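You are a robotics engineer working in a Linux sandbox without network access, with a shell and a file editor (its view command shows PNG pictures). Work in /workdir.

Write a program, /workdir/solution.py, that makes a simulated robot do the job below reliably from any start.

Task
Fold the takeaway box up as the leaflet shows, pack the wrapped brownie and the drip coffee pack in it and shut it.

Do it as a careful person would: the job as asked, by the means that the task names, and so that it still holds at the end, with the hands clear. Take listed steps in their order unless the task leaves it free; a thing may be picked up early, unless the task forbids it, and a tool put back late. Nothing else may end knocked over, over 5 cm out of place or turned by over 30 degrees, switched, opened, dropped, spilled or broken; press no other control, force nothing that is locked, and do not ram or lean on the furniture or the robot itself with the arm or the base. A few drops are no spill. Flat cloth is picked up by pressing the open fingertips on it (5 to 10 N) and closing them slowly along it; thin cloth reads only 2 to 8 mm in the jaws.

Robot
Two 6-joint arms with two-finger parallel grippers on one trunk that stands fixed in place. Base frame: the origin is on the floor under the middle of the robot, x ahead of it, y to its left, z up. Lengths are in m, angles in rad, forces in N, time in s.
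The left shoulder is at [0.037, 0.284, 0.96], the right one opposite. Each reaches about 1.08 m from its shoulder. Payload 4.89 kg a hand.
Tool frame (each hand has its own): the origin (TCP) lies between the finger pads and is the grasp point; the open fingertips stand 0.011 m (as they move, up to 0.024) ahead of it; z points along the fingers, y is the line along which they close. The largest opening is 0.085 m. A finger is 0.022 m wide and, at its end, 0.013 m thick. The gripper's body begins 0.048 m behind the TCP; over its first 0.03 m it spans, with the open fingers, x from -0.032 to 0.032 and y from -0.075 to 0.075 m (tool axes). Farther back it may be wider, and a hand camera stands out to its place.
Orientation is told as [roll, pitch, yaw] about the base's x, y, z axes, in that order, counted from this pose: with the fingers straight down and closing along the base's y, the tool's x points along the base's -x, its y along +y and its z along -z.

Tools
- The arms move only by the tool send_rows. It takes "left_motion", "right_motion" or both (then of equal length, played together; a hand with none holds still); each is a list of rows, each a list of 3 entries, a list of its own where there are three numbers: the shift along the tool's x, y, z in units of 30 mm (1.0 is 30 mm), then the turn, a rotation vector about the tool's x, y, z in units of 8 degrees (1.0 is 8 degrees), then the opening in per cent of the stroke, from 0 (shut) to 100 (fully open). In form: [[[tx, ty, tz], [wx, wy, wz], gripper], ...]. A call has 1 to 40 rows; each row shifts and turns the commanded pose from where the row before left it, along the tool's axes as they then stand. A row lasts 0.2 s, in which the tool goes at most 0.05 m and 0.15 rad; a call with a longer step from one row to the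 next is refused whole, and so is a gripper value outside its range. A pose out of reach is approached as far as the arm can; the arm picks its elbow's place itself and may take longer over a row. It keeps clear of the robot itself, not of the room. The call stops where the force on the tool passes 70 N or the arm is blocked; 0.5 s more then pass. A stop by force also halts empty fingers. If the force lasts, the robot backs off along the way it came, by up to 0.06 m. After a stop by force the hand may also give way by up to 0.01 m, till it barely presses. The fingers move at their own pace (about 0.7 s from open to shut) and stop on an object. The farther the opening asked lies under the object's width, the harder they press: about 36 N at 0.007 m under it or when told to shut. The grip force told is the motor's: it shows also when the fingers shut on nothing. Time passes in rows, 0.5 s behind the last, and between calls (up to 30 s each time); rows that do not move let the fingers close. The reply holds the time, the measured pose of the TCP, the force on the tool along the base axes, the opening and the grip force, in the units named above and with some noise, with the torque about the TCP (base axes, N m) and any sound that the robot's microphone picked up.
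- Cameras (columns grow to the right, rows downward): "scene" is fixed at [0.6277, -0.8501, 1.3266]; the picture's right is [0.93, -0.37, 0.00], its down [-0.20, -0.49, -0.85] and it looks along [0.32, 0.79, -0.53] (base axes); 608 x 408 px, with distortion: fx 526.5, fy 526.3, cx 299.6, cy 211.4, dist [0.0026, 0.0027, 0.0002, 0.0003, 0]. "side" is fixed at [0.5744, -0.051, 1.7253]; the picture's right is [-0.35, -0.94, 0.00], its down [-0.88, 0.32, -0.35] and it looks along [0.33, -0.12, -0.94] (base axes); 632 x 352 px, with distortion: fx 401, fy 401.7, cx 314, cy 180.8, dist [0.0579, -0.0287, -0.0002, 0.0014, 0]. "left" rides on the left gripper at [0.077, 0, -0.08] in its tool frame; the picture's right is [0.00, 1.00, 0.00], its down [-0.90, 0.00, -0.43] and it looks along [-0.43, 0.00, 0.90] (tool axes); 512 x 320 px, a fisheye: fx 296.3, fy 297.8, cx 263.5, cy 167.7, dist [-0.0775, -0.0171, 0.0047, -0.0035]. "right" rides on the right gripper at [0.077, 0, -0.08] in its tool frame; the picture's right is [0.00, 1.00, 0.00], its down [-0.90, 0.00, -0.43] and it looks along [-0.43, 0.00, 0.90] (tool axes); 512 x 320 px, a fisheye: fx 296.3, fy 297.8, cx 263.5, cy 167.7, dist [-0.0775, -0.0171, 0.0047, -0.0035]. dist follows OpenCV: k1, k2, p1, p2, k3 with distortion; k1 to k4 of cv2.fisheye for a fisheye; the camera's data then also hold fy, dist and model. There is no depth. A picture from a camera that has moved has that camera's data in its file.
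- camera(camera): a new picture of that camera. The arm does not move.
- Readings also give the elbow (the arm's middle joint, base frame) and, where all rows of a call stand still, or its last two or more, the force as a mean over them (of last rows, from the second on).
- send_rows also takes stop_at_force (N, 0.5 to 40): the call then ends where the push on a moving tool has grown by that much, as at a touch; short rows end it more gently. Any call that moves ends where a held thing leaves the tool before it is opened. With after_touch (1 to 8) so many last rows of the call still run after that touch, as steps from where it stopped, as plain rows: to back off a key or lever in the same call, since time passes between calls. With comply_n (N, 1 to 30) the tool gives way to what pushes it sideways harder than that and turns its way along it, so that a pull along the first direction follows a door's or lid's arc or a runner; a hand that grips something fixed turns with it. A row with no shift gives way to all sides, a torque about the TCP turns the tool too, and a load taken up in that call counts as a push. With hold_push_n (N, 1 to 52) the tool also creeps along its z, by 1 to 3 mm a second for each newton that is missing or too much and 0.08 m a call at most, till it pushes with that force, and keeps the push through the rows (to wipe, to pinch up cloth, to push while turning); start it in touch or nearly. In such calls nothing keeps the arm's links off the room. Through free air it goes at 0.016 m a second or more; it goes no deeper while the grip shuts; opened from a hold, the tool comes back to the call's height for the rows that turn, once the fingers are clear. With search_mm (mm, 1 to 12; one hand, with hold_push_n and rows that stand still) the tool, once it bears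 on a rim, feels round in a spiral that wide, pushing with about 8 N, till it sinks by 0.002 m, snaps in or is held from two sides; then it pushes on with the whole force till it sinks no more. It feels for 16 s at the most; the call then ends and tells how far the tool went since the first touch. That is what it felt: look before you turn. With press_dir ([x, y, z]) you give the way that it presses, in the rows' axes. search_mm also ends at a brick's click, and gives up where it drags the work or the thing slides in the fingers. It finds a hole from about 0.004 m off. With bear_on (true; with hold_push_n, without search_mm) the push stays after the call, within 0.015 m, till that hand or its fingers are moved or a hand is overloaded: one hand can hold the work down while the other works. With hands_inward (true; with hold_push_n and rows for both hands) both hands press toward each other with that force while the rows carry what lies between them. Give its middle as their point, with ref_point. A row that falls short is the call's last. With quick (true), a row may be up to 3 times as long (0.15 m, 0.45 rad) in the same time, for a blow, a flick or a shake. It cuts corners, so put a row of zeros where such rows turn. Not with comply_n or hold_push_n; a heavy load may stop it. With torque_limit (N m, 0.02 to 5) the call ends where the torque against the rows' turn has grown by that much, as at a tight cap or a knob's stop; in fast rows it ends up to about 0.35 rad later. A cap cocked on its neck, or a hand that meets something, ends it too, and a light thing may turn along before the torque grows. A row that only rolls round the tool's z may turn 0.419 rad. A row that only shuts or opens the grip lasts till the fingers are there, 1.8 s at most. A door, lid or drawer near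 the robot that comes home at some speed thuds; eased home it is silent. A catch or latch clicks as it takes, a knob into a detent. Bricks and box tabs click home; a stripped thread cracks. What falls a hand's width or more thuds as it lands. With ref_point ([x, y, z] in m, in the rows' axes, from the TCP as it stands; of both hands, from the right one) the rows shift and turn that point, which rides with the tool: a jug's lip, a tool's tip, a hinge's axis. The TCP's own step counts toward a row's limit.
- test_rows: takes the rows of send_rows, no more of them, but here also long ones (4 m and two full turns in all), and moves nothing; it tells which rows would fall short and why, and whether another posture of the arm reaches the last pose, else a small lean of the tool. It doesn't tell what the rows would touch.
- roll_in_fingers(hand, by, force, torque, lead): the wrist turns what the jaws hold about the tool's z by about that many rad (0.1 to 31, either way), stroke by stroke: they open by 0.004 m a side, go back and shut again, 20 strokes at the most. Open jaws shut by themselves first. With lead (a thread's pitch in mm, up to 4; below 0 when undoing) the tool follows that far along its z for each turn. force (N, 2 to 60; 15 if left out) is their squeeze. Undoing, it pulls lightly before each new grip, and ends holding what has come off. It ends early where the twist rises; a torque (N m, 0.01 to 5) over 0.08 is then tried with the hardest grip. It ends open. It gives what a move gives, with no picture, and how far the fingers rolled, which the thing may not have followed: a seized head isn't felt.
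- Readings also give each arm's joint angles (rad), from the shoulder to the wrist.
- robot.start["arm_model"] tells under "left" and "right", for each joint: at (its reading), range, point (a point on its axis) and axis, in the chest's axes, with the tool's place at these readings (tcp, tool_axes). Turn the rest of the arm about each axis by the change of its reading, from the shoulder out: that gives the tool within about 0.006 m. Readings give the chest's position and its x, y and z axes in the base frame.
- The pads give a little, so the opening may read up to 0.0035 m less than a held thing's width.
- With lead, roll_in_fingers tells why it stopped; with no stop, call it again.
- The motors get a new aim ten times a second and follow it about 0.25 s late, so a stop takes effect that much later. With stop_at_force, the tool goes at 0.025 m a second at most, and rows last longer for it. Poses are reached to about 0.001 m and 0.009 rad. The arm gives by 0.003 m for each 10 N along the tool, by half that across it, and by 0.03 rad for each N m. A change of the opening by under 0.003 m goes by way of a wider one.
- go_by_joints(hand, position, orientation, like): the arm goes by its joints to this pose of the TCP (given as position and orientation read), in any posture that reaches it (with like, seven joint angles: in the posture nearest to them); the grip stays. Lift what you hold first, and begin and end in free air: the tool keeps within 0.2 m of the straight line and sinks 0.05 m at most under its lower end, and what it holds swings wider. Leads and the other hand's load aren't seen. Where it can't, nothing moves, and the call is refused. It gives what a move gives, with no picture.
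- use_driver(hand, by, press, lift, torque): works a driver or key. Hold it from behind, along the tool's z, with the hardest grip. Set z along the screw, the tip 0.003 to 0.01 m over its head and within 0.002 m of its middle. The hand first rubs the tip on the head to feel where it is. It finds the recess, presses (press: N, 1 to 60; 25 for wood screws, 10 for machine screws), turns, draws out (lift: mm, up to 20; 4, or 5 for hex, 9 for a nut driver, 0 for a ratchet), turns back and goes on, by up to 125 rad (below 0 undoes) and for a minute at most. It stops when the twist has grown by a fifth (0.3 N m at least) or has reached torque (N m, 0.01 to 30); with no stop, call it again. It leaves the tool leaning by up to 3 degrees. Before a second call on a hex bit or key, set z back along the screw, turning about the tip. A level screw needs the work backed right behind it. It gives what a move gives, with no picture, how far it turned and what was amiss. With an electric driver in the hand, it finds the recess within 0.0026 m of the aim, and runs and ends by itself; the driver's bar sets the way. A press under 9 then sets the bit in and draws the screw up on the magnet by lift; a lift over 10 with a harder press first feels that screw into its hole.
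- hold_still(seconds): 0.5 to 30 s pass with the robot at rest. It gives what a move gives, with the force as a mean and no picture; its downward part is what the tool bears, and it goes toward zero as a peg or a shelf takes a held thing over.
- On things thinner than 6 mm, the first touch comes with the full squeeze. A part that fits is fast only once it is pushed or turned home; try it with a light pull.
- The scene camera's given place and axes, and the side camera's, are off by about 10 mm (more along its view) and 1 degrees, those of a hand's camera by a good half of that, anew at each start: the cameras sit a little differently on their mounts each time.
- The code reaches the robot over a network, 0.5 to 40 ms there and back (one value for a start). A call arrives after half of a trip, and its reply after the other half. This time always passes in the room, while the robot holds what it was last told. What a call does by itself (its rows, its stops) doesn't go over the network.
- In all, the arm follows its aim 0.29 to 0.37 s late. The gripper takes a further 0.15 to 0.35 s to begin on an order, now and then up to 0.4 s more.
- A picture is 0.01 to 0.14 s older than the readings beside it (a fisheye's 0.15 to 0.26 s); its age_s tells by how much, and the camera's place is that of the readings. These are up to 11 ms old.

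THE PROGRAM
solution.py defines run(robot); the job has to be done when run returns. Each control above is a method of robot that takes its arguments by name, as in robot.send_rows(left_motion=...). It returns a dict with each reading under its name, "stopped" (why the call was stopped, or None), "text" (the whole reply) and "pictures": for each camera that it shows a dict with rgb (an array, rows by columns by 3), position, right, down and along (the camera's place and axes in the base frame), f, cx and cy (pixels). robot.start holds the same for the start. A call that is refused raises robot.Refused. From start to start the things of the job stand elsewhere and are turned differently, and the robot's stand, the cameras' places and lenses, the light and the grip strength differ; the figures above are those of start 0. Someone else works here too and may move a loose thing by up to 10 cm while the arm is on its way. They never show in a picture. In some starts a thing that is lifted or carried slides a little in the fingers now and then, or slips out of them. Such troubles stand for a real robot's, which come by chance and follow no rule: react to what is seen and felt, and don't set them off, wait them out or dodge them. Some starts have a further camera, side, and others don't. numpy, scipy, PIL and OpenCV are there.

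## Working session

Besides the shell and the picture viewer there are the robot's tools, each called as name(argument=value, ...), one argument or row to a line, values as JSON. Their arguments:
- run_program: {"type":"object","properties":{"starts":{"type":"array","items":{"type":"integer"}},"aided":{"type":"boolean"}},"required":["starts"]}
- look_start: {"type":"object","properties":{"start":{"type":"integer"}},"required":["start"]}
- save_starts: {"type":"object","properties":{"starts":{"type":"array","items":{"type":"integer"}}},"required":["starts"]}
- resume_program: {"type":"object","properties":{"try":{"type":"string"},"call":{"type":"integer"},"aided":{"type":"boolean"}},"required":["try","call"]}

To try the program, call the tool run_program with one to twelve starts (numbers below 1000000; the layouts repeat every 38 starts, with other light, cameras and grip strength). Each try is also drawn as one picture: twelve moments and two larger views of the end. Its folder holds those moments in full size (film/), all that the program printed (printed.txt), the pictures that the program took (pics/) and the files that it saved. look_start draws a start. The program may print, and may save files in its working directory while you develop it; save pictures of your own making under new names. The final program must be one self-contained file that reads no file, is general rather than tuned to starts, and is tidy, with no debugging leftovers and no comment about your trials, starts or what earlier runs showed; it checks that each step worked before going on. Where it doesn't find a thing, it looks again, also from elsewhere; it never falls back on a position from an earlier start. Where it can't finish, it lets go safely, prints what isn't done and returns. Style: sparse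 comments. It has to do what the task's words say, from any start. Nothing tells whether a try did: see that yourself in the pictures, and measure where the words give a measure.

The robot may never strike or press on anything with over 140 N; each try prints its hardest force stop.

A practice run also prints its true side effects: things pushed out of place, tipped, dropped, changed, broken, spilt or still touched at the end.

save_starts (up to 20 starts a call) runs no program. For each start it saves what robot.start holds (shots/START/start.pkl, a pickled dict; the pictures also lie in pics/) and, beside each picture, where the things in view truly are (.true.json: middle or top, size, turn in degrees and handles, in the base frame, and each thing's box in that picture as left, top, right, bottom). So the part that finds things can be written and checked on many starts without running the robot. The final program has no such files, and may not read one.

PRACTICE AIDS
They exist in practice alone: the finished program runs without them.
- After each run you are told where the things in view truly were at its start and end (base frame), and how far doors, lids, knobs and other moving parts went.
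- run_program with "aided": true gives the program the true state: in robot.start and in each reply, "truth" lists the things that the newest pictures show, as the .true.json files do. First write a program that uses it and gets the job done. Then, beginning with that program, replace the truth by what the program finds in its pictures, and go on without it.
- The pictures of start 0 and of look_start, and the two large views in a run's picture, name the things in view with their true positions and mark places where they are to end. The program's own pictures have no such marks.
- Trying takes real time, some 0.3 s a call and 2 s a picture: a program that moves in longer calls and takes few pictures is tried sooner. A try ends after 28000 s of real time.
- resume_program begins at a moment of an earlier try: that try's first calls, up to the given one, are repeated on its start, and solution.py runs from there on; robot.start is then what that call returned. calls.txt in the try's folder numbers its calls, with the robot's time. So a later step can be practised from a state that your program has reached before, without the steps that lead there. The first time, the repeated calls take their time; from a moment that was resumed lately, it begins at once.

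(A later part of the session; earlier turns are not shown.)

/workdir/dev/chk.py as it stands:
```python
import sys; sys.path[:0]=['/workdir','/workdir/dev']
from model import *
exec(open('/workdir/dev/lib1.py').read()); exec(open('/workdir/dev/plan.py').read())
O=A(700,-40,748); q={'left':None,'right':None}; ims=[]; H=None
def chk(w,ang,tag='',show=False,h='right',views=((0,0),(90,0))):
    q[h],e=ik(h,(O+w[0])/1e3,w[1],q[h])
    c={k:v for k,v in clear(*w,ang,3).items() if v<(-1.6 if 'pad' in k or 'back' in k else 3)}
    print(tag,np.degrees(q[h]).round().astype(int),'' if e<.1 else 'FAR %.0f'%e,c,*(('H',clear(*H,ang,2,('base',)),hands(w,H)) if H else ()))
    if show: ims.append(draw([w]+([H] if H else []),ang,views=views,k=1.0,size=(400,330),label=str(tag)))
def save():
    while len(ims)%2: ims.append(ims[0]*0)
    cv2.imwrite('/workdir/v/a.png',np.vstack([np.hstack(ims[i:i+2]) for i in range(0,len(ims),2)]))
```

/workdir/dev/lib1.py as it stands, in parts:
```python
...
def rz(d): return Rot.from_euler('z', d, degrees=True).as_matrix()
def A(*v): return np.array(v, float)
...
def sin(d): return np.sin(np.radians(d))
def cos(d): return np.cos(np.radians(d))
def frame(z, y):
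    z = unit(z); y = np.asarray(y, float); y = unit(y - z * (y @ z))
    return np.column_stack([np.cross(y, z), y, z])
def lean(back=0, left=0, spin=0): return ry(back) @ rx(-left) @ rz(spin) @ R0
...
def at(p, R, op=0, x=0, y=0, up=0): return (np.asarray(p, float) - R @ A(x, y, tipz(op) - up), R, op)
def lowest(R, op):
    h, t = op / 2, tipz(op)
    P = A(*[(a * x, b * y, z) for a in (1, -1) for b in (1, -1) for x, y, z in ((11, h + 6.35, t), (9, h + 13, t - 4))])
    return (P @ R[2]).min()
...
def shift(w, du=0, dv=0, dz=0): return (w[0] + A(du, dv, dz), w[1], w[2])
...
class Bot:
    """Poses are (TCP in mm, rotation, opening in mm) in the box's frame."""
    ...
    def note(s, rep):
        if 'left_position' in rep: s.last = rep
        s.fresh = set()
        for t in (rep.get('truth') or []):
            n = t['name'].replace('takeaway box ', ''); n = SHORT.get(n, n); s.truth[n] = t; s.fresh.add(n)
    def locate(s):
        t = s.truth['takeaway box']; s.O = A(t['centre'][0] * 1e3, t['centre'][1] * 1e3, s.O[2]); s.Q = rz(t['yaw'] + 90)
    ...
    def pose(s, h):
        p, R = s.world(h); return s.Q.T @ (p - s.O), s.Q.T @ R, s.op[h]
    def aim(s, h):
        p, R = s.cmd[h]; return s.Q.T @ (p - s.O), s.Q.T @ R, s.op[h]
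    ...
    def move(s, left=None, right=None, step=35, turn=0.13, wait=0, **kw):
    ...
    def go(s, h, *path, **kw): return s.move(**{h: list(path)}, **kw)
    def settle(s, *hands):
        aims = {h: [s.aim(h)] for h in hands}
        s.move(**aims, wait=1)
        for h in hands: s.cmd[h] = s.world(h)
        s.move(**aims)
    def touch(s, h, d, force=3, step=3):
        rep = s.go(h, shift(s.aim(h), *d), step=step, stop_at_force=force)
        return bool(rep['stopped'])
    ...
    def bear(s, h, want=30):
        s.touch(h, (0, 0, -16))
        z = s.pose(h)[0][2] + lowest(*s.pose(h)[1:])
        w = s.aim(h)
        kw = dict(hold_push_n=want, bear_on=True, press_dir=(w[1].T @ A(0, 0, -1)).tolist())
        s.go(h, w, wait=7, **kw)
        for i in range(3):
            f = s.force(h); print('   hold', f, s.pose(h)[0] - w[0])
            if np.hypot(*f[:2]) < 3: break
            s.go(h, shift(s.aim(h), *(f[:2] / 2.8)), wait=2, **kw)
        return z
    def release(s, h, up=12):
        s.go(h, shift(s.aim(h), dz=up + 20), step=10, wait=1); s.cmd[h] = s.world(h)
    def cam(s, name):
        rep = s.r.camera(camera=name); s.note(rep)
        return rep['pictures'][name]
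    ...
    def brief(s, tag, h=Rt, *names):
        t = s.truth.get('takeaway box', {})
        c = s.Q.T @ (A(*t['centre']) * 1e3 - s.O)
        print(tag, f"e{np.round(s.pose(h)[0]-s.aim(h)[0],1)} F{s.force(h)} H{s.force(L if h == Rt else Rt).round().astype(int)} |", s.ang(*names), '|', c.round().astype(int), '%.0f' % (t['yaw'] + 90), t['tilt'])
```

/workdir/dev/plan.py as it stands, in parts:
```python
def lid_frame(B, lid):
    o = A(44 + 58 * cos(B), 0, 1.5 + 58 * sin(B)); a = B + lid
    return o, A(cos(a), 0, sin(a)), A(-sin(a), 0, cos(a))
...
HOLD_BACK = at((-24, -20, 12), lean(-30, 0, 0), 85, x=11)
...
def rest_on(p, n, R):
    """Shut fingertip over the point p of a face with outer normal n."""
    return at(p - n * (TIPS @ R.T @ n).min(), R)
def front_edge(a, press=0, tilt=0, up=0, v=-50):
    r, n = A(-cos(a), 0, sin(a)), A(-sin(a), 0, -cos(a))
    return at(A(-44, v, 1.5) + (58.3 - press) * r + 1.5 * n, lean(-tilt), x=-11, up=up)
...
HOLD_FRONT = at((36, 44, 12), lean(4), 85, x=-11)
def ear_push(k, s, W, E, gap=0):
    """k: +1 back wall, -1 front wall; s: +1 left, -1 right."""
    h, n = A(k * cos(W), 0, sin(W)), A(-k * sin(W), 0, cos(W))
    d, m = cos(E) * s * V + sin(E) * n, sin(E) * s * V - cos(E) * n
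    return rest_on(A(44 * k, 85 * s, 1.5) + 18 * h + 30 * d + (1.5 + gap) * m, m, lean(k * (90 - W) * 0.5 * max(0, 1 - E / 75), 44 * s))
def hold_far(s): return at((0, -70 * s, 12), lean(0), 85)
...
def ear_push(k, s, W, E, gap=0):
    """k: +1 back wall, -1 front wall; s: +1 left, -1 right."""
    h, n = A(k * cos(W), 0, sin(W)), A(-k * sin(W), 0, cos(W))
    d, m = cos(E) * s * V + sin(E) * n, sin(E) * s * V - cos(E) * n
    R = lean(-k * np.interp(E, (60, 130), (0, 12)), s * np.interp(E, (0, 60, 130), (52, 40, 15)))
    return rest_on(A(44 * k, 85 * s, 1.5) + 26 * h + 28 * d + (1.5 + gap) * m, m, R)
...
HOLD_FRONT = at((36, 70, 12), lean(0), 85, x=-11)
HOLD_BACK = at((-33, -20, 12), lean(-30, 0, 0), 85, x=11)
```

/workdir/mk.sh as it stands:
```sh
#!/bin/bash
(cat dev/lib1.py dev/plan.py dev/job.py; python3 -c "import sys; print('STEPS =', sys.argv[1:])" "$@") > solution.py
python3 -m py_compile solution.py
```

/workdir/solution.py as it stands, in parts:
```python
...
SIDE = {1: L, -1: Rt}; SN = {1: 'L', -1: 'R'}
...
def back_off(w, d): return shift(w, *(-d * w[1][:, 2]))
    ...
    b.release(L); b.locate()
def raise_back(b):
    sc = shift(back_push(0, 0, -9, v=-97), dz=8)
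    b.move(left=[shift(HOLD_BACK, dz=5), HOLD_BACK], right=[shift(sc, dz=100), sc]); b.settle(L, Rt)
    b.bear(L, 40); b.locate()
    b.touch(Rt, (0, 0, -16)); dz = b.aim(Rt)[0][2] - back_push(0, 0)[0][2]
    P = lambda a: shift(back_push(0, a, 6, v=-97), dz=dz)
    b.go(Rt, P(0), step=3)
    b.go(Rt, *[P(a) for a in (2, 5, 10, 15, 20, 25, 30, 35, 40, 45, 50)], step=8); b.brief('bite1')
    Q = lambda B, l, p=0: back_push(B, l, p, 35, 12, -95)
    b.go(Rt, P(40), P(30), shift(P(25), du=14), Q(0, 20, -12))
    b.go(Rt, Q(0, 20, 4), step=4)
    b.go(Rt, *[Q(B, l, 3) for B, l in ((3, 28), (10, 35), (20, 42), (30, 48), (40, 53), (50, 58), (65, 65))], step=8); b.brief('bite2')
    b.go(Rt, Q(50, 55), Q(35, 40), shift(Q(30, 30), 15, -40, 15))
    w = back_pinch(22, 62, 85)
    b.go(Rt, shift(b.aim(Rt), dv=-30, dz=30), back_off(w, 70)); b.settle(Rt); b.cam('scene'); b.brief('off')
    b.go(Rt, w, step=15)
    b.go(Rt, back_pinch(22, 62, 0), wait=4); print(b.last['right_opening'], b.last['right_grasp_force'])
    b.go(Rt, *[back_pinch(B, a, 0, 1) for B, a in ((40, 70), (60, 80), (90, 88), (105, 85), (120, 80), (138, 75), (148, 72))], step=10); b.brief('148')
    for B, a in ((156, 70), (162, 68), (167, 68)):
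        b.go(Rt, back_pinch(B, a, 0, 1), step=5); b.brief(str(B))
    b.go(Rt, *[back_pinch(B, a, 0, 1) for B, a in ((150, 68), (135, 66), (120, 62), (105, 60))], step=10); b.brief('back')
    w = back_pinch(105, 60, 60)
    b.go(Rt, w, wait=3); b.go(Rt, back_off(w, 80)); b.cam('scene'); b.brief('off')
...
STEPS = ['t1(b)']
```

resume_program(
  try="040_start2",
  call=49,
  aided=true,
)

```text
start 2: the program ran to its end; ended at 388 s after 28 calls; force stops 0; side effects: takeaway box is still touched; takeaway box front is still touched; takeaway box left side is still touched; picture: runs/041_start2/film.png
truly, at the start (base frame, m): takeaway box middle [0.75, -0.04, 0.749], turned -90.0 degrees; wrapped brownie middle [0.855, 0.251, 0.756], turned 109.0 degrees; takeaway box inside top [0.754, -0.04, 0.751], turned -90.0 degrees; drip coffee pack middle [0.904, -0.25, 0.756], turned -167.0 degrees; takeaway box left inner wall middle [0.75, 0.141, 0.749], turned to -0.0 degrees (shut 90.0, open 0.0); takeaway box left wall top middle [0.75, 0.11, 0.749], turned to -0.0 degrees (shut 90.0, open 0.0); takeaway box left front ear middle [0.679, 0.064, 0.749], turned to -0.0 degrees (shut 90.0, open 0.0); takeaway box right inner wall middle [0.75, -0.221, 0.749], turned to -0.0 degrees (shut 90.0, open 0.0); takeaway box left outer wall middle [0.75, 0.078, 0.749], turned to 0.0 degrees (shut 90.0, open 0.0); takeaway box right front ear middle [0.679, -0.144, 0.749], turned to -0.0 degrees (shut 90.0, open 0.0); takeaway box right wall top middle [0.75, -0.19, 0.749], turned to -0.0 degrees (shut 90.0, open 0.0); takeaway box right outer wall middle [0.75, -0.158, 0.749], turned to 0.0 degrees (shut 90.0, open 0.0); takeaway box left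 back ear middle [0.821, 0.064, 0.749], turned to 0.0 degrees (shut 90.0, open 0.0); takeaway box right back ear middle [0.821, -0.144, 0.749], turned to 0.0 degrees (shut 90.0, open 0.0); takeaway box front wall middle [0.677, -0.04, 0.749], turned to 0.0 degrees (shut 90.0, open 0.0); takeaway box left lid wing middle [0.894, 0.058, 0.749], turned to 0.0 degrees (shut 90.0, open 0.0)
truly, at the end (base frame, m): takeaway box middle [0.704, -0.045, 0.749], turned -89.0 degrees; wrapped brownie middle [0.855, 0.25, 0.756], turned 109.0 degrees; takeaway box inside top [0.708, -0.045, 0.751], turned -89.0 degrees; drip coffee pack middle [0.905, -0.25, 0.756], turned -167.0 degrees; takeaway box left back ear middle [0.76, 0.058, 0.774], turned to -30.0 degrees (shut 90.0, open 0.0); takeaway box left outer wall middle [0.701, 0.073, 0.749], turned to -0.0 degrees (shut 90.0, open 0.0); takeaway box front wall middle [0.658, -0.046, 0.778], turned to 85.5 degrees (shut 90.0, open 0.0); takeaway box right front ear middle [0.66, -0.15, 0.777], turned to -1.1 degrees (shut 90.0, open 0.0); takeaway box back wall middle [0.754, -0.043, 0.778], turned to 78.4 degrees (shut 90.0, open 0.0); takeaway box left front ear middle [0.655, 0.058, 0.777], turned to -1.1 degrees (shut 90.0, open 0.0); takeaway box left wall top middle [0.7, 0.105, 0.749], turned to 0.6 degrees (shut 90.0, open 0.0); takeaway box left lid wing middle [0.788, 0.055, 0.835], turned to 0.1 degrees (shut 90.0, open 0.0); takeaway box left inner wall middle [0.699, 0.137, 0.75], turned to -0.0 degrees (shut 90.0, open 0.0); takeaway box right outer wall middle [0.707, -0.162, 0.75], turned to 0.1 degrees (shut 90.0, open 0.0); takeaway box lid middle [0.791, -0.042, 0.835], turned to -35.9 degrees (shut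 90.0, open 0.0); box board middle [0.835, -0.041, 0.744], turned -90.0 degrees
truly, parts that move: takeaway box left inner wall turns from 90 (shut) to 0 (open) degrees: -0 at the start, -0 to -0 on the way, -0 at the end; takeaway box left wall top turns from 90 (shut) to 0 (open) degrees: -0 at the start, -0 to 0.6 on the way, 0.6 at the end; takeaway box left front ear turns from 90 (shut) to 0 (open) degrees: -0 at the start, -9.8 to 0.1 on the way, -1.1 at the end; takeaway box right inner wall turns from 90 (shut) to 0 (open) degrees: -0 at the start, -0 to -0 on the way, -0 at the end; takeaway box left outer wall turns from 90 (shut) to 0 (open) degrees: 0 at the start, 0 to 0.2 on the way, -0 at the end; takeaway box right front ear turns from 90 (shut) to 0 (open) degrees: -0 at the start, -9.8 to 0.1 on the way, -1.1 at the end; takeaway box right wall top turns from 90 (shut) to 0 (open) degrees: -0 at the start, -0 to -0 on the way, -0 at the end; takeaway box right outer wall turns from 90 (shut) to 0 (open) degrees: 0 at the start, 0 to 0.3 on the way, 0.1 at the end
-- t1(b)
in e[-1.8 -0.7  0.9] F[-7.7 -1.1  3.2] H[ 3  0 40] | F=138.8 | [0 0 1] 1 0
dwell 0 real 0 e[-1.8 -0.7  0.9] F[-7.7 -1.1  3.2] H[ 3  0 40] | F=138.8 | [0 0 1] 1 0
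off e[ 0.4 -2.3  0.1] F[ 0.1 -0.7 -0.1] H[ 4  1 38] | F=70.2 | [0 0 1] 1 0
in e[-2.9 -1.3 -0.1] F[-7.3 -0.3  2.8] H[ 3  1 39] | F=139.0 | [0 0 1] 1 0
dwell 10 real 14 e[-2.2 -1.4 -0.1] F[-5.   0.1  1.8] H[ 4  0 39] | F=139.5 | [0 0 1] 1 0
off e[-0.5 -0.8  0.3] F[0.  0.4 0.4] H[ 4  0 39] | F=82.8 | [0 0 1] 1 0
in e[-2.9 -1.   1.6] F[-5.4 -0.1  2.6] H[ 3  0 39] | F=138.0 | [0 0 1] 1 0
dwell 20 real 25 e[-2.1 -1.   1.4] F[-3.5 -0.2  3.8] H[ 4  0 38] | F=138.2 | [0 0 1] 1 0
off e[-2.  -1.8 -0.7] F[-0.8  0.2  0.1] H[ 3  1 39] | F=82.8 | [0 0 1] 1 0
in e[-2.6 -0.5  1.5] F[-5.7  1.9  2.4] H[ 4  0 38] | F=138.1 | [0 0 1] 1 0
dwell 30 real 22 e[-1.9 -0.9  1.3] F[-4.7  0.3  3.3] H[ 3  0 38] | F=138.3 | [1 0 1] 1 0
off e[-1.1 -1.   0.9] F[-0.6 -0.2  1.1] H[ 4  0 38] | F=82.8 | [0 0 1] 1 0
in e[-2.7  0.7  1.1] F[-7.5  0.7  3.3] H[ 3  0 38] | F=138.0 | [0 0 1] 1 0
dwell 60 real 45 e[-1.6  0.3  1. ] F[-3.8 -0.2  2.5] H[ 3  0 37] | F=138.6 | [ 1 -1  1] 1 0
off e[-2.  -0.6  0.5] F[ 0.3 -0.6  0. ] H[ 3  0 39] | F=82.8 | [ 1 -1  1] 1 0
in e[-3.7  0.2  2.2] F[-5.2 -0.3  2.4] H[ 2  0 39] | F=136.1 | [ 1 -1  1] 1 0
dwell 120 real 107 e[-3.2  0.2  2.4] F[-2.3  0.4  2.3] H[ 2 -1 38] | F=136.2 | [ 1 -1  1] 1 0
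off e[-2.6 -0.2  0.1] F[ 0.5 -0.1 -0.8] H[ 2 -1 37] | F=82.8 | [ 1 -1  1] 1 0
```

```bash
cd /workdir; cat >> dev/plan.py <<'E'
def wing_back(s, B, lid, gap=0):
    o, r, n = lid_frame(B, lid)
    return rest_on(o + 45 * r + s * 92 * V - (1.5 + gap) * n, -n, rz(18 * s) @ lean(0, 55 * s))
def back_face(s, B, gap=0):
    r, n = A(cos(B), 0, sin(B)), A(sin(B), 0, -cos(B))
    return rest_on(A(44, 70 * s, 1.5) + 34 * r + (1.5 + gap) * n, n, rz(-20 * s) @ lean(0, 66 * s))
E
cat > /tmp/c1.py <<'E'
exec(open('/workdir/dev/chk.py').read())
H=hold_far(1)
for B,g in ((78,25),(78,0),(92,0)):
    ang={'B':B,'lid':-48,'F':80,'eFL':90,'eFR':90,'eBL':90,'eBR':90}
    chk(back_face(1,B,g),ang,(B,g),g==0 and B==78,h='left',views=((0,0),(90,0)))
    chk(wing_back(1,B,-48,g),ang,('w',B,g),g==0 and B==78,h='left',views=((0,0),(90,0)))
save()
E
python /tmp/c1.py
```

```text
(78, 25) [  2  67  52  84  30 -39]  {'wL:fol-': -3.6, 'wL:cpl-': -7.0, 'wL:palm': -10.0, 'board:cpl+': -4.0} H {'eFR:kn-': -0.5, 'eBR:kn-': -0.7} (91.7, 'fol+')
('w', 78, 25) [  2  56  84 166  40  33]  {'wL:fol-': -14.3, 'wL:kn-': -6.2} H {'eFR:kn-': -0.5, 'eBR:kn-': -0.7} (121.7, 'fol+')
(78, 0) [  2  63  59  87  30 -39]  {'lid:fol-': -0.4, 'wL:fol-': -14.4, 'wL:kn-': -4.0, 'wL:palm': -13.3, 'board:cpl+': 1.2} H {'eFR:kn-': -0.5, 'eBR:kn-': -0.7} (76.2, 'fol+')
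('w', 78, 0) [  2  52  87 166  40  33]  {'wL:pad+': -4.4, 'wL:back+': -4.0, 'wL:fol+': -3.5, 'wL:pad-': -4.7, 'wL:back-': -4.8, 'wL:fol-': -1.4} H {'eFR:kn-': -0.5, 'eBR:kn-': -0.7} (112.4, 'fol+')
(92, 0) [  2  61  62  88  30 -39]  {'lid:fol-': 2.0, 'wL:fol-': -9.6, 'wL:kn-': -2.0, 'wL:cpl-': -4.0, 'wL:palm': -11.3} H {'eFR:kn-': -0.5, 'eBR:kn-': -0.8} (71.7, 'fol+')
('w', 92, 0) [  2  49  91 167  40  33]  {'wL:pad+': -4.6, 'wL:back+': -4.8, 'wL:fol+': -5.0, 'wL:pad-': -4.6, 'wL:back-': -4.8, 'wL:fol-': -3.5} H {'eFR:kn-': -0.5, 'eBR:kn-': -0.8} (101.0, 'fol+')
```

View /workdir/v/a.png

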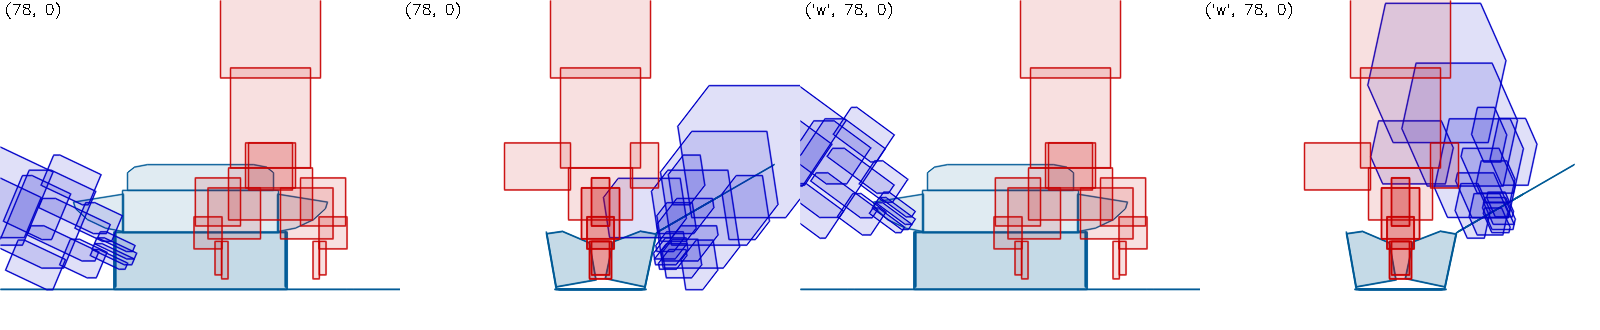

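```bash
cd /workdir; cat >> dev/plan.py <<'E'
def back_pinch(B, absolute, op, sink=0, s=-1):
    o, r, n = lid_frame(B, absolute - B)
    R = frame(-r - s * V, -s * n)
    return (o + 62 * r + 50 * s * V - 24 * R[:, 2] - A(0, 0, sink), R, op)
def hold_far(s, op=85): return at((0, -80 * s, 12), lean(0), op)
def front_face(a, v=-50, s=-1):
    r, n = A(-cos(a), 0, sin(a)), A(-sin(a), 0, -cos(a))
    R = lean(-np.interp(a, (40, 60, 100, 150), (45, 45, 35, 20)), s * np.interp(a, (60, 120), (0, 18)))
    return rest_on(A(-44, 50 * s, 1.5) + np.interp(a, (40, 90, 150), (50, 42, 44)) * r + 1.5 * n, n, R)
E
cat > /tmp/c1.py <<'E'
exec(open('/workdir/dev/chk.py').read())
H=hold_far(1)
for B,lid,op in ((78,-48,85),(78,-36,85),(78,-55,85),(93,-45,3),(93,-45,60)):
    ang={'B':B,'lid':lid,'F':80,'eFL':90,'eFR':90,'eBL':90,'eBR':90}
    w=back_pinch(B if op<85 else 78,B+lid if op<85 else 33,op,s=1)
    chk(w,ang,(B,lid),op==85 and lid==-48,h='left',views=((0,0),(90,0)))
    chk(shift(w,*(-80*w[1][:,2])),ang,'  out',h='left')
for F in (60,78,92):
    ang={'B':78,'lid':-45,'F':max(F,78),'eFL':90,'eFR':90,'eBL':90,'eBR':90}
    chk(front_face(F,s=1),ang,F,F==92,h='left')
for k in (-1,1):
  for W,E,g in ((92,-40,9),(90,0,0),(90,60,0),(86,110,0),(76,155,0),(72,165,0)):
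    ang={'B':78,'lid':-45,'F':92,'eFL':-34,'eFR':90,'eBL':-30,'eBR':90}
    if k>0: ang['eFL']=92; W=min(W,80 if E<100 else W-8)
    ang['B' if k>0 else 'F']=W; ang['eBL' if k>0 else 'eFL']=max(E,-34)
    chk(ear_push(k,1,W,E,g),ang,(k,W,E),h='left')
save()
E
python /tmp/c1.py | sed "s/H {'eFR:kn-': -[0-9.]*, 'eBR:kn-': -[0-9.]*.*} (/(/"
```

```text
(78, -48) [  5  85   2  41  38 -79] FAR 26 {'flap:kn+': 2.8} H {} (105.1, 'cpl+')
  out [  1  82   2  43  38 -78] FAR 49 {} H {} (171.3, 'wrist')
(78, -36) [  5  85   2  41  38 -79] FAR 26 {'flap:kn-': -0.3} H {} (105.1, 'cpl+')
  out [  1  82   2  43  38 -78] FAR 49 {} H {} (171.3, 'wrist')
(78, -55) [  5  85   2  41  38 -79] FAR 26 {'flap:kn+': -0.2} H {} (105.1, 'cpl+')
  out [  1  82   2  43  38 -78] FAR 49 {} H {} (171.3, 'wrist')
(93, -45) [  6  70  28  61  41 -83]  {} H {} (86.4, 'cpl+')
  out [  2  79   2  42  43 -87] FAR 6 {} H {} (156.2, 'wrist')
(93, -45) [  6  70  28  61  41 -83]  {} H {} (78.5, 'cpl+')
  out [  2  79   2  42  43 -87] FAR 6 {} H {} (145.7, 'wrist')
60 [ 34  44 111 195 113  25]  {} H {} (51.6, 'cam')
78 [ 30  42 111 191 104  23]  {} H {} (52.1, 'cam')
92 [ 27  41 110 188  97  21]  {} H {} (55.0, 'fol+')
(-1, 92, -40) [  0  43 112 155  30   0]  {} H {} (111.5, 'fol+')
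(-1, 90, 0) [ -1  43 108 149  35  -1]  {} H {} (119.7, 'fol+')
(-1, 90, 60) [  4  42 100 146  48   5]  {} H {} (106.1, 'fol+')
(-1, 86, 110) [  9  44  87 128  60  11]  {} H {} (69.2, 'cpl+')
(-1, 76, 155) [ 13  44  83 121  64  14]  {} H {} (38.8, 'cpl+')
(-1, 72, 165) [ 13  44  84 122  64  14]  {} H {} (34.9, 'cpl+')
(1, 80, -40) [  0  57  79 137  30   0]  {'wL:fol-': -1.5, 'board:cpl+': 2.8} H {} (115.4, 'fol+')
(1, 80, 0) [ -1  52  85 137  35  -1]  {} H {} (121.4, 'fol+')
(1, 80, 60) [  3  47  90 139  48   4]  {} H {} (107.1, 'fol+')
(1, 78, 110) [ 10  43  93 150  63  11]  {} H {} (68.8, 'cpl+')
(1, 68, 155) [ 14  45  90 152  69  14]  {} H {} (38.4, 'cpl+')
(1, 64, 165) [ 14  45  89 151  70  14]  {} H {} (34.8, 'cpl+')
```

View /workdir/v/a.png

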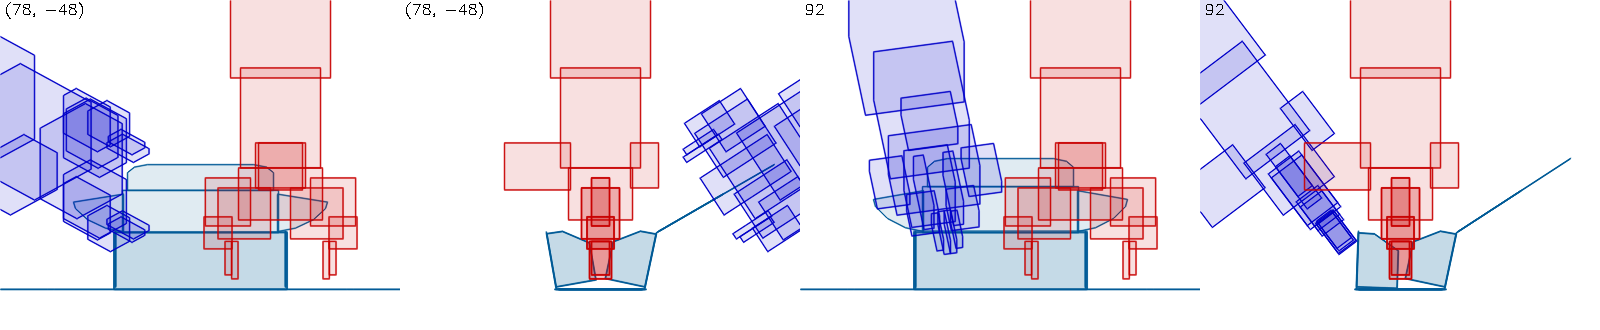

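```bash
cd /workdir; cat >> dev/plan.py <<'E'
def back_push(B, lid, press=0, side=20, up=0, v=94, s=-1):
    o, r, n = lid_frame(B, lid)
    R = rz(18 * s) @ lean(0, side * s, 0)
    return at(o + (77 - (v - 78) * 0.327 - press) * r + s * v * V - 1.5 * n, R, 0, x=11, y=0 if up else 6.35 * s, up=up)
E
cat > /tmp/c1.py <<'E'
exec(open('/workdir/dev/chk.py').read())
H=hold_far(1)
for B,lid,p,dl in ((78,-48,-18,0),(78,-48,-18,-8),(78,-48,-18,10),(78,-48,0,0),(92,-48,0,0),(92,-28,0,0)):
    ang={'B':B,'lid':lid+dl,'F':80,'eFL':90,'eFR':90,'eBL':90,'eBR':90}
    w=back_push(B,lid,p,35,16,97,1)
    chk(w,ang,(B,lid,p,dl),p==0 and B==78 or lid==-28,h='left',views=((0,0),(90,0)))
save()
E
python /tmp/c1.py
python - <<'E'
s=open('/workdir/dev/job.py').read()
s=s[:s.index('def raise_back')]+'''def dwell(b, t=8): b.note(b.r.hold_still(seconds=t))
def offset(b, h, w): return b.aim(h)[0] - w[0]
def raise_back(b):
    sc = shift(back_push(0, 0, -9, v=97), dz=8)
    b.move(left=[shift(HOLD_BACK, dz=5), HOLD_BACK], right=[shift(sc, dz=100), sc]); b.settle(L, Rt)
    b.bear(L, 40); b.locate()
    b.touch(Rt, (0, 0, -16)); dz = b.aim(Rt)[0][2] - back_push(0, 0)[0][2]
    b.go(Rt, shift(b.aim(Rt), dz=0.5)); hit = b.touch(Rt, -18 * A(cos(18), -sin(18), 0), 2.5, 1.5); d = offset(b, Rt, back_push(0, 0, v=97)); print(hit, d)
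    P = lambda a: shift(back_push(0, a, 5, v=97), d[0], d[1], dz)
    b.go(Rt, P(0), step=3)
    b.go(Rt, *[P(a) for a in (2, 5, 10, 15, 20, 25, 30, 35, 40, 45, 50)], step=8); b.brief('bite1')
    Q = lambda B, l, p=0: back_push(B, l, p, 35, 12, 95)
    b.go(Rt, P(40), P(30), shift(P(25), du=14), Q(0, 20, -12))
    b.go(Rt, Q(0, 20, 4), step=4)
    b.go(Rt, *[Q(B, l, 3) for B, l in ((3, 28), (10, 35), (20, 42), (30, 48), (40, 53), (50, 58), (65, 65))], step=8); b.brief('bite2')
    b.go(Rt, Q(50, 55), Q(35, 40), shift(Q(30, 30), 15, -40, 15))
    w = back_pinch(22, 62, 85)
    b.go(Rt, shift(b.aim(Rt), dv=-30, dz=30), back_off(w, 70)); b.settle(Rt); b.cam('scene'); b.brief('off')
    b.go(Rt, w, step=15)
    b.go(Rt, back_pinch(22, 62, 0), wait=4); print(b.last['right_opening'], b.last['right_grasp_force'])
    b.go(Rt, *[back_pinch(B, a, 0, 1) for B, a in ((40, 70), (60, 80), (90, 88), (105, 85), (120, 80), (138, 75), (148, 72))], step=10)
    b.go(Rt, *[back_pinch(B, a, 0, 1) for B, a in ((156, 72), (162, 72), (168, 72))], step=5); dwell(b); b.brief('max')
    b.go(Rt, *[back_pinch(B, a, 0, 1) for B, a in ((150, 68), (135, 66), (120, 62), (100, 58), (75, 48))], step=10); b.brief('back')
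    w = back_pinch(75, 48, 70)
    b.go(Rt, w, wait=3); b.go(Rt, shift(w, -10, -90, 10)); b.cam('scene'); b.brief('off')
def raise_front(b):
    b.release(L, 20)
    sc = shift(front_edge(0, -9), dz=8)
    b.move(left=[shift(HOLD_FRONT, du=-30, dz=20), shift(HOLD_FRONT, du=-20), HOLD_FRONT], right=[shift(b.aim(Rt), du=-120, dz=30), shift(sc, dz=60, dv=-40), sc]); b.settle(L, Rt)
    b.bear(L, 40); b.locate(); b.brief('held')
    b.touch(Rt, (0, 0, -14)); dz = b.aim(Rt)[0][2] - front_edge(0)[0][2]
    hit = b.touch(Rt, (16, 0, 0), 2, 1.5); d = offset(b, Rt, front_edge(0)); print(hit, d)
    P = lambda a: shift(front_edge(a, 4), d[0], 0, dz)
    b.go(Rt, P(0), step=3)
    b.go(Rt, *[P(a) for a in (3, 8, 15, 25, 33, 40)], step=8); b.brief('40', Rt, 'F')
    b.go(Rt, P(30), shift(P(20), du=-12), front_edge(15, -10, 20, 7))
    b.go(Rt, front_edge(15, 3, 20, 7), front_edge(22, 3, 28, 7), front_edge(30, 2, 36, 7), front_edge(38, 2, 45, 7), step=5)
    b.go(Rt, *[front_face(a) for a in (45, 60, 75, 90, 105, 120, 135, 150)], step=10)
    b.go(Rt, front_face(160), front_face(170), step=5); dwell(b); b.brief('max')
    b.go(Rt, *[front_face(a) for a in (160, 140, 120, 100, 80, 70)], step=10); b.brief('off')
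def hold(b, h, w, *via):
    b.go(h, *via, shift(w, dz=8), w); b.settle(h); b.bear(h, 35); b.locate()
def ears(b, s):
    h, S = SIDE[s], SN[s]
    for k, n, W0 in ((-1, 'F', 90), (1, 'B', 80)):
        e = 'e' + n + S
        P = lambda E, gap=0: ear_push(k, s, np.interp(E, (-40, 30, 90, 120, 160), (W0, max(W0, 88), 88, 83, 72)), E, gap)
        w = P(-40, 10)
        b.go(h, shift(w, -10, 50 * s, 30), shift(w, dv=25 * s), w)
        for seg in ((-30, -15, 0, 15, 30, 45, 60), (75, 90, 105, 120), (135, 150, 158)):
            b.go(h, *[P(E) for E in seg], step=10); b.brief(f'{e} {seg[-1]}', h, n, e)
        dwell(b)
        b.go(h, *[P(E) for E in (135, 110, 90, 70)], shift(P(70), dv=55 * s, dz=30), step=15); b.brief('off', h, n, e)
def right_ears(b):
    b.go(Rt, shift(b.aim(Rt), -20, -70, 20)); b.release(L)
    hold(b, L, hold_far(-1)); b.cam('side'); ears(b, -1)
def left_ears(b):
    b.go(Rt, shift(b.aim(Rt), dv=-30, dz=60)); b.release(L); b.go(L, shift(b.aim(L), dz=70))
    b.move(left=[shift(hold_far(-1), dv=150, dz=90)], right=[shift(hold_far(1), dz=80)]); b.brief('swap')
    hold(b, Rt, hold_far(1)); b.cam('side'); ears(b, 1)
def nudge(b, s):
    h = SIDE[s]; N = ('F', 'B', 'lid', 'eFL', 'eFR', 'eBL', 'eBR')
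    w = front_face(60, s=s)
    b.go(h, shift(w, -10, 110 * s, 30), shift(w, du=-10), w, front_face(74, s=s))
    b.go(h, front_face(84, s=s), front_face(97, s=s), step=3, stop_at_force=4); b.brief('front', h, *N)
    b.go(h, front_face(75, s=s), step=6)
    Q = lambda B, l, p=0: back_push(B, l, p, 35, 16, 97, s)
    b.go(h, shift(w, -10, 110 * s, 60), shift(Q(78, -45, -20), dv=70 * s), Q(78, -45, -20)); b.brief('at', h, *N)
    b.go(h, Q(78, -45), Q(92, -45), Q(92, -25), step=6); b.brief('back', h, *N)
    b.go(h, Q(88, -45, -10), shift(Q(88, -45, -15), dv=70 * s), step=12); b.brief('off', h, *N)
def run(robot):
    b = Bot(robot); b.locate()
    for f in STEPS: print('--', f); eval(f)
'''
open('/workdir/dev/job.py','w').write(s)
s=open('/workdir/dev/lib1.py').read()
s=s.replace("; print('   hold', f, s.pose(h)[0] - w[0])","")
open('/workdir/dev/lib1.py','w').write(s)
E
./mk.sh 'drag(b)' 'raise_back(b)' 'raise_front(b)' 'right_ears(b)'
```

```text
(78, -48, -18, 0) [  7  51  70 137  59  29]  {} H {} (131.8, 'cpl+')
(78, -48, -18, -8) [  7  51  70 137  59  29]  {} H {} (131.8, 'cpl+')
(78, -48, -18, 10) [  7  51  70 137  59  29]  {} H {} (131.8, 'cpl+')
(78, -48, 0, 0) [  7  50  74 140  59  30]  {'wL:fol+': -2.6} H {} (123.8, 'cpl+')
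(92, -48, 0, 0) [  7  46  79 141  59  30]  {'wL:fol+': -0.6} H {} (121.6, 'wrist')
(92, -28, 0, 0) [  7  43  83 142  59  30]  {'wL:fol+': 1.8} H {} (111.7, 'wrist')
```

run_program(
  starts=[2],
  aided=true,
)

```text
start 2: the program ran to its end; ended at 168 s after 75 calls; force stops 0; side effects: takeaway box is still touched; takeaway box left side is still touched; picture: runs/042_start2/film.png
truly, at the start (base frame, m): takeaway box middle [0.75, -0.04, 0.749], turned -90.0 degrees; wrapped brownie middle [0.855, 0.251, 0.756], turned 109.0 degrees; takeaway box inside top [0.754, -0.04, 0.751], turned -90.0 degrees; drip coffee pack middle [0.904, -0.25, 0.756], turned -167.0 degrees; takeaway box left inner wall middle [0.75, 0.141, 0.749], turned to -0.0 degrees (shut 90.0, open 0.0); takeaway box left wall top middle [0.75, 0.11, 0.749], turned to -0.0 degrees (shut 90.0, open 0.0); takeaway box left front ear middle [0.679, 0.064, 0.749], turned to -0.0 degrees (shut 90.0, open 0.0); takeaway box right inner wall middle [0.75, -0.221, 0.749], turned to -0.0 degrees (shut 90.0, open 0.0); takeaway box left outer wall middle [0.75, 0.078, 0.749], turned to 0.0 degrees (shut 90.0, open 0.0); takeaway box right front ear middle [0.679, -0.144, 0.749], turned to -0.0 degrees (shut 90.0, open 0.0); takeaway box right wall top middle [0.75, -0.19, 0.749], turned to -0.0 degrees (shut 90.0, open 0.0); takeaway box right outer wall middle [0.75, -0.158, 0.749], turned to 0.0 degrees (shut 90.0, open 0.0); takeaway box left back ear middle [0.821, 0.064, 0.749], turned to 0.0 degrees (shut 90.0, open 0.0); takeaway box right back ear middle [0.821, -0.144, 0.749], turned to 0.0 degrees (shut 90.0, open 0.0); takeaway box front wall middle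 [0.677, -0.04, 0.749], turned to 0.0 degrees (shut 90.0, open 0.0); takeaway box left lid wing middle [0.894, 0.058, 0.749], turned to 0.0 degrees (shut 90.0, open 0.0)
truly, at the end (base frame, m): takeaway box middle [0.715, -0.033, 0.749], turned -79.0 degrees; wrapped brownie middle [0.855, 0.25, 0.756], turned 109.0 degrees; takeaway box inside top [0.719, -0.032, 0.751], turned -79.0 degrees; drip coffee pack middle [0.904, -0.25, 0.756], turned -167.0 degrees; takeaway box left outer wall middle [0.692, 0.082, 0.749], turned to -0.1 degrees (shut 90.0, open 0.0); takeaway box left front ear middle [0.642, 0.054, 0.778], turned to -40.3 degrees (shut 90.0, open 0.0); takeaway box left wall top middle [0.686, 0.114, 0.749], turned to 0.7 degrees (shut 90.0, open 0.0); takeaway box left back ear middle [0.764, 0.083, 0.75], turned to 1.4 degrees (shut 90.0, open 0.0); takeaway box right inner wall middle [0.75, -0.211, 0.75], turned to 0.1 degrees (shut 90.0, open 0.0); takeaway box right wall top middle [0.744, -0.18, 0.75], turned to 1.2 degrees (shut 90.0, open 0.0); takeaway box front wall middle [0.674, -0.041, 0.778], turned to 94.5 degrees (shut 90.0, open 0.0); takeaway box right front ear middle [0.695, -0.142, 0.777], turned to 4.3 degrees (shut 90.0, open 0.0); takeaway box right outer wall middle [0.737, -0.148, 0.749], turned to 0.0 degrees (shut 90.0, open 0.0); takeaway box left inner wall middle [0.679, 0.145, 0.75], turned to -0.0 degrees (shut 90.0, open 0.0); takeaway box back wall middle [0.786, -0.019, 0.749], turned to 0.0 degrees (shut 90.0, open 0.0); takeaway box right back ear middle [0.805, -0.121, 0.75], turned to 0.1 degrees (shut 90.0, open 0.0)
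truly, parts that move: takeaway box left inner wall turns from 90 (shut) to 0 (open) degrees: -0 at the start, -0 to -0 on the way, -0 at the end; takeaway box left wall top turns from 90 (shut) to 0 (open) degrees: -0 at the start, -0 to 0.7 on the way, 0.7 at the end; takeaway box left front ear turns from 90 (shut) to 0 (open) degrees: -0 at the start, -72.1 to 0.1 on the way, -40.3 at the end; takeaway box right inner wall turns from 90 (shut) to 0 (open) degrees: -0 at the start, -0 to 0.1 on the way, 0.1 at the end; takeaway box left outer wall turns from 90 (shut) to 0 (open) degrees: 0 at the start, -0.1 to 1.9 on the way, -0.1 at the end; takeaway box right front ear turns from 90 (shut) to 0 (open) degrees: -0 at the start, -69.6 to 20.9 on the way, 4.3 at the end; takeaway box right wall top turns from 90 (shut) to 0 (open) degrees: -0 at the start, -0 to 5.8 on the way, 1.2 at the end; takeaway box right outer wall turns from 90 (shut) to 0 (open) degrees: 0 at the start, -7.6 to 0.4 on the way, 0 at the end
-- drag(b)
drag e[0. 0. 0.] F[ 7.6  0.7 18.5] H[0 0 0] | oL=0.5 F=0.5 | [-49   0   1] 1 0
   (false loss) stopped in row 4 (left hand): the 
-- raise_back(b)
True [6.  3.3 0.5]
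bite1 e[-1.  -1.3 -0.1] F[0.8 1.1 0.2] H[ 1  1 39] | F=0.5 lid=0.7 | [0 0 1] 1 0
bite2 e[ 0.5 -1.4  0.7] F[ 1.1 -0.8  0.4] H[ 0  1 39] | F=0.5 | [0 0 1] 1 0
off e[-0.3 -0.2  1.3] F[ 0.2 -0.6 -0.5] H[-1  0 40] | F=0.5 | [0 0 1] 1 0
0.0002 26.5
max e[ 0.4 -1.5  0.5] F[-0.1  0.8 -0.3] H[-1  1 40] | F=0.5 | [0 0 1] 1 0
back e[-0.6 -2.  -0.2] F[ 0.5  0.7 -0.4] H[-2  1 41] | F=0.5 lid=0.6 | [0 0 1] 1 0
off e[-3.2 -0.9  1.8] F[-0.5 -0.3  0.9] H[ 1  3 40] | F=0.5 | [0 0 1] 1 0
-- raise_front(b)
held e[-0.7  0.5  1.7] F[ 1.  -0.1 -0.6] H[ 0  0 38] | F=0.5 lid=0.6 | [0 0 1] 1 0
True [ 0.9  0.3 -4.6]
40 e[-2.9 -1.5 -0.6] F[-7.8 -3.3  0.7] H[ 2  0 39] | F=34.8 | [ 2 -1  1] 2 0
max e[-0.4  0.7  4.8] F[-7.6  0.1  8.7] H[ 3  1 41] | tL=0.5 eFL=-72.1 eFR=-69.6 F=159.1 | [ 4 -1  1] 3 0
off e[-0.2 -2.2  0.1] F[ 1.   0.6 -0.2] H[ 3  0 41] | tL=0.5 eFL=-40.4 eFR=-39.1 F=94.4 lid=0.5 | [ 3 -1  1] 3 0
-- right_ears(b)
eFR 60 e[ 0.3 -3.1  4.5] F[ -9.6 -10.8   6.7] H[ 5 -1 35] | eFR=20.9 F=114.1 | [4 1 4] 4 2
eFR 120 e[ 0.1 -0.8  3.6] F[-9.3 -7.9  2.7] H[ 7  9 33] | eFR=20.5 F=106.5 | [17  8  3] 11 1
eFR 158 e[1.5 2.3 0.5] F[-0.1 -0.7  0. ] H[ 5  8 34] | eFR=4.2 F=94.9 | [17  8  1] 11 0
off e[-0.3  1.8  3.1] F[-0.6 -0.5 -0.7] H[ 4  7 34] | eFR=4.3 F=94.5 | [16  7  1] 11 0
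eBR 60 e[1.7 2.  2.7] F[-0.3  0.6  0.1] H[ 4  5 35] | eBR=0.1 B=0.0 | [16  7  1] 11 0
eBR 120 e[0.4 1.7 2.7] F[ 0.8  0.7 -0.4] H[ 4  4 34] | eBR=0.1 B=0.0 | [16  7  1] 11 0
eBR 158 e[0.3 1.5 2.4] F[-0.5  0.4  0.1] H[ 3  5 34] | eBR=0.1 B=0.0 | [16  7  1] 11 0
off e[0.4 1.8 4.1] F[0.3 0.9 0. ] H[ 2  4 36] | eBR=0.1 B=0.0 | [16  6  1] 11 0
```

```bash
cd /workdir; cat >> dev/plan.py <<'E'
def on_floor(w, z): return shift(w, dz=z - w[0][2] - lowest(*w[1:]))
def ear_push(k, s, E, gap=0, W=90):
    """k: +1 back wall, -1 front wall; s: +1 left, -1 right."""
    h, n = A(k * cos(W), 0, sin(W)), A(-k * sin(W), 0, cos(W))
    d, m = cos(E) * s * V + sin(E) * n, sin(E) * s * V - cos(E) * n
    R = rz(-k * s * np.interp(E, (0, 60), (14, 0))) @ lean(-k * np.interp(E, (60, 130), (0, 14)), s * np.interp(E, (0, 60, 130), (50, 42, 24)))
    w = rest_on(A(44 * k, 85 * s, 1.5) + 10 * h + np.interp(E, (0, 90), (31, 29)) * d + (1.5 + gap) * m, m, R)
    return on_floor(w, 6)
E
cat > /tmp/c1.py <<'E'
exec(open('/workdir/dev/chk.py').read())
H=hold_far(1)
for k in (-1,1):
  for E,g in ((-42,14),(-42,9),(-20,0),(0,0),(30,0),(60,0),(90,0),(110,0),(135,0),(158,0)):
    ang={'B':80,'lid':-45,'F':92,'eFL':-40,'eFR':90,'eBL':-40,'eBR':90}
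    if k>0: ang['eFL']=92
    ang['B' if k>0 else 'F']=90 if k<0 or E>0 else 80; ang['eBL' if k>0 else 'eFL']=max(E,-40)
    chk(ear_push(k,1,E,g),ang,(k,E,g),k>0 and E in (0,158) ,h='left',views=((0,0),(0,90)))
save()
E
python /tmp/c1.py
```

```text
(-1, -42, 14) [  4  44 117 181  43  27]  {} H {} (110.3, 'fol+')
(-1, -42, 9) [  4  44 117 181  43  27]  {'eFL:fol-': 2.8} H {} (111.0, 'fol+')
(-1, -20, 0) [  2  44 115 177  43  24]  {'eFL:fol-': 2.2} H {} (119.5, 'fol+')
(-1, 0, 0) [  1  44 114 176  42  23]  {} H {} (122.4, 'fol+')
(-1, 30, 0) [  2  43 108 160  45  13]  {} H {} (118.7, 'fol+')
(-1, 60, 0) [  3  44 100 147  48   5]  {} H {} (108.4, 'fol+')
(-1, 90, 0) [  7  45  92 135  55   9]  {'eFL:fol-': -0.8} H {} (84.9, 'cpl+')
(-1, 110, 0) [  9  46  86 127  60  10]  {'eFL:fol-': 0.5} H {} (69.0, 'cpl+')
(-1, 135, 0) [ 12  48  79 118  64  13]  {} H {} (48.1, 'cpl+')
(-1, 158, 0) [ 13  48  80 119  64  14]  {} H {} (37.1, 'cpl+')
(1, -42, 14) [  3  59  66 112  41 -17]  {'eBL:fol-': 1.9, 'wL:fol-': -2.7, 'wL:cpl-': -7.2, 'wL:palm': -9.5} H {} (110.3, 'fol+')
(1, -42, 9) [  3  58  67 112  41 -17]  {'eBL:fol-': -2.4, 'wL:fol-': -1.6, 'wL:cpl-': -6.1, 'wL:palm': -8.0} H {} (111.0, 'fol+')
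(1, -20, 0) [  1  56  72 113  42 -19]  {'eBL:pad+': -3.9, 'eBL:pad-': -4.1, 'eBL:back-': -4.7, 'eBL:fol-': 2.9, 'wL:palm': 1.4} H {} (119.5, 'fol+')
(1, 0, 0) [  1  55  74 114  42 -20]  {'eBL:pad-': -2.2, 'eBL:back-': -1.9} H {} (122.4, 'fol+')
(1, 30, 0) [  1  51  84 129  44  -8]  {} H {} (118.7, 'fol+')
(1, 60, 0) [  3  48  91 142  48   4]  {} H {} (108.4, 'fol+')
(1, 90, 0) [  7  45  94 151  57   9]  {'eBL:fol-': -0.8} H {} (84.9, 'cpl+')
(1, 110, 0) [ 10  45  96 155  63  11]  {'eFL:fol-': -0.7, 'eBL:fol-': 0.5} H {} (69.0, 'cpl+')
(1, 135, 0) [ 13  44  96 159  70  14]  {'eFL:pad-': -3.6, 'eFL:fol-': -1.3, 'eFL:kn-': -0.1} H {} (48.1, 'cpl+')
(1, 158, 0) [ 14  46  94 159  70  15]  {'eFL:fol+': 0.7} H {} (37.1, 'cpl+')
```

```bash
cd /workdir; cat >> dev/plan.py <<'E'
def ear_push(k, s, E, W=90):
    """k: +1 back wall, -1 front wall; s: +1 left, -1 right."""
    h, n = A(k * cos(W), 0, sin(W)), A(-k * sin(W), 0, cos(W))
    d, m = cos(E) * s * V + sin(E) * n, sin(E) * s * V - cos(E) * n
    R = rz(-k * s * np.interp(E, (-25, 0, 60), (4, 14, 0))) @ lean(-k * np.interp(E, (60, 130), (0, 6)), s * np.interp(E, (0, 60, 130), (52, 44, 28)))
    w = rest_on(A(44 * k, 85 * s, 1.5) + 10 * h + np.interp(E, (0, 90), (30, 27)) * d + 1.5 * m, m, R)
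    return on_floor(w, 6)
def ear_start(k, s): return on_floor(at((96 * k, 107 * s, 0), lean(0, 52 * s)), 6)
E
cat > /tmp/c1.py <<'E'
exec(open('/workdir/dev/chk.py').read())
H=hold_far(1)
for B,lid in ((80,-45),(78,-55),(80,-30),(92,-45)):
    ang={'B':B,'lid':lid,'F':92,'eFL':92,'eFR':90,'eBL':-40,'eBR':90}
    chk(ear_start(1,1),ang,(B,lid),lid==-55,h='left',views=((0,0),(90,0)))
    chk(shift(ear_start(1,1),dv=30),ang,'  30',h='left')
for k in (1,):
  for E in (-25,0,30,60,90,110,135,158):
    ang={'B':88,'lid':-50,'F':92,'eFL':92,'eFR':90,'eBL':E,'eBR':90}
    chk(ear_push(k,1,E),ang,(k,E),E==158 ,h='left',views=((0,0),(90,0)))
save()
E
python /tmp/c1.py
```

```text
(80, -45) [  1  56  77 135  38   1]  {'wL:cpl-': -0.5} H {} (129.6, 'fol+')
  30 [ -2  55  78 132  38  -3]  {} H {} (155.1, 'fol+')
(78, -55) [  1  56  77 135  38   1]  {} H {} (129.6, 'fol+')
  30 [ -2  55  78 132  38  -3]  {} H {} (155.1, 'fol+')
(80, -30) [  1  56  77 135  38   1]  {'wL:cpl-': -5.6} H {} (129.6, 'fol+')
  30 [ -2  55  78 132  38  -3]  {} H {} (155.1, 'fol+')
(92, -45) [  1  56  77 135  38   1]  {'wL:cpl-': 0.7} H {} (129.6, 'fol+')
  30 [ -2  55  78 132  38  -3]  {} H {} (155.1, 'fol+')
(1, -25) [  1  55  80 130  38  -5]  {'eBL:pad+': -4.0, 'eBL:back+': -1.8, 'eBL:pad-': -4.3, 'eBL:back-': -2.6, 'eBL:fol-': 0.1} H {} (116.4, 'fol+')
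(1, 0) [  1  55  74 113  40 -21]  {} H {} (121.8, 'fol+')
(1, 30) [  1  51  84 128  42  -9]  {} H {} (118.0, 'fol+')
(1, 60) [  3  48  91 142  46   4]  {} H {} (107.6, 'fol+')
(1, 90) [  6  46  92 146  53   8]  {'eBL:fol-': -1.0} H {} (88.9, 'cpl+')
(1, 110) [  8  46  92 148  58  10]  {'eBL:fol-': -1.5} H {} (74.8, 'cpl+')
(1, 135) [ 11  45  91 149  64  12]  {'eFL:fol-': -1.0, 'eFL:kn-': 2.0, 'eBL:fol-': 0.1} H {} (55.9, 'cpl+')
(1, 158) [ 12  47  89 148  64  13]  {'eBL:fol-': 2.0, 'eBL:kn-': 1.5} H {} (45.2, 'cpl+')
```

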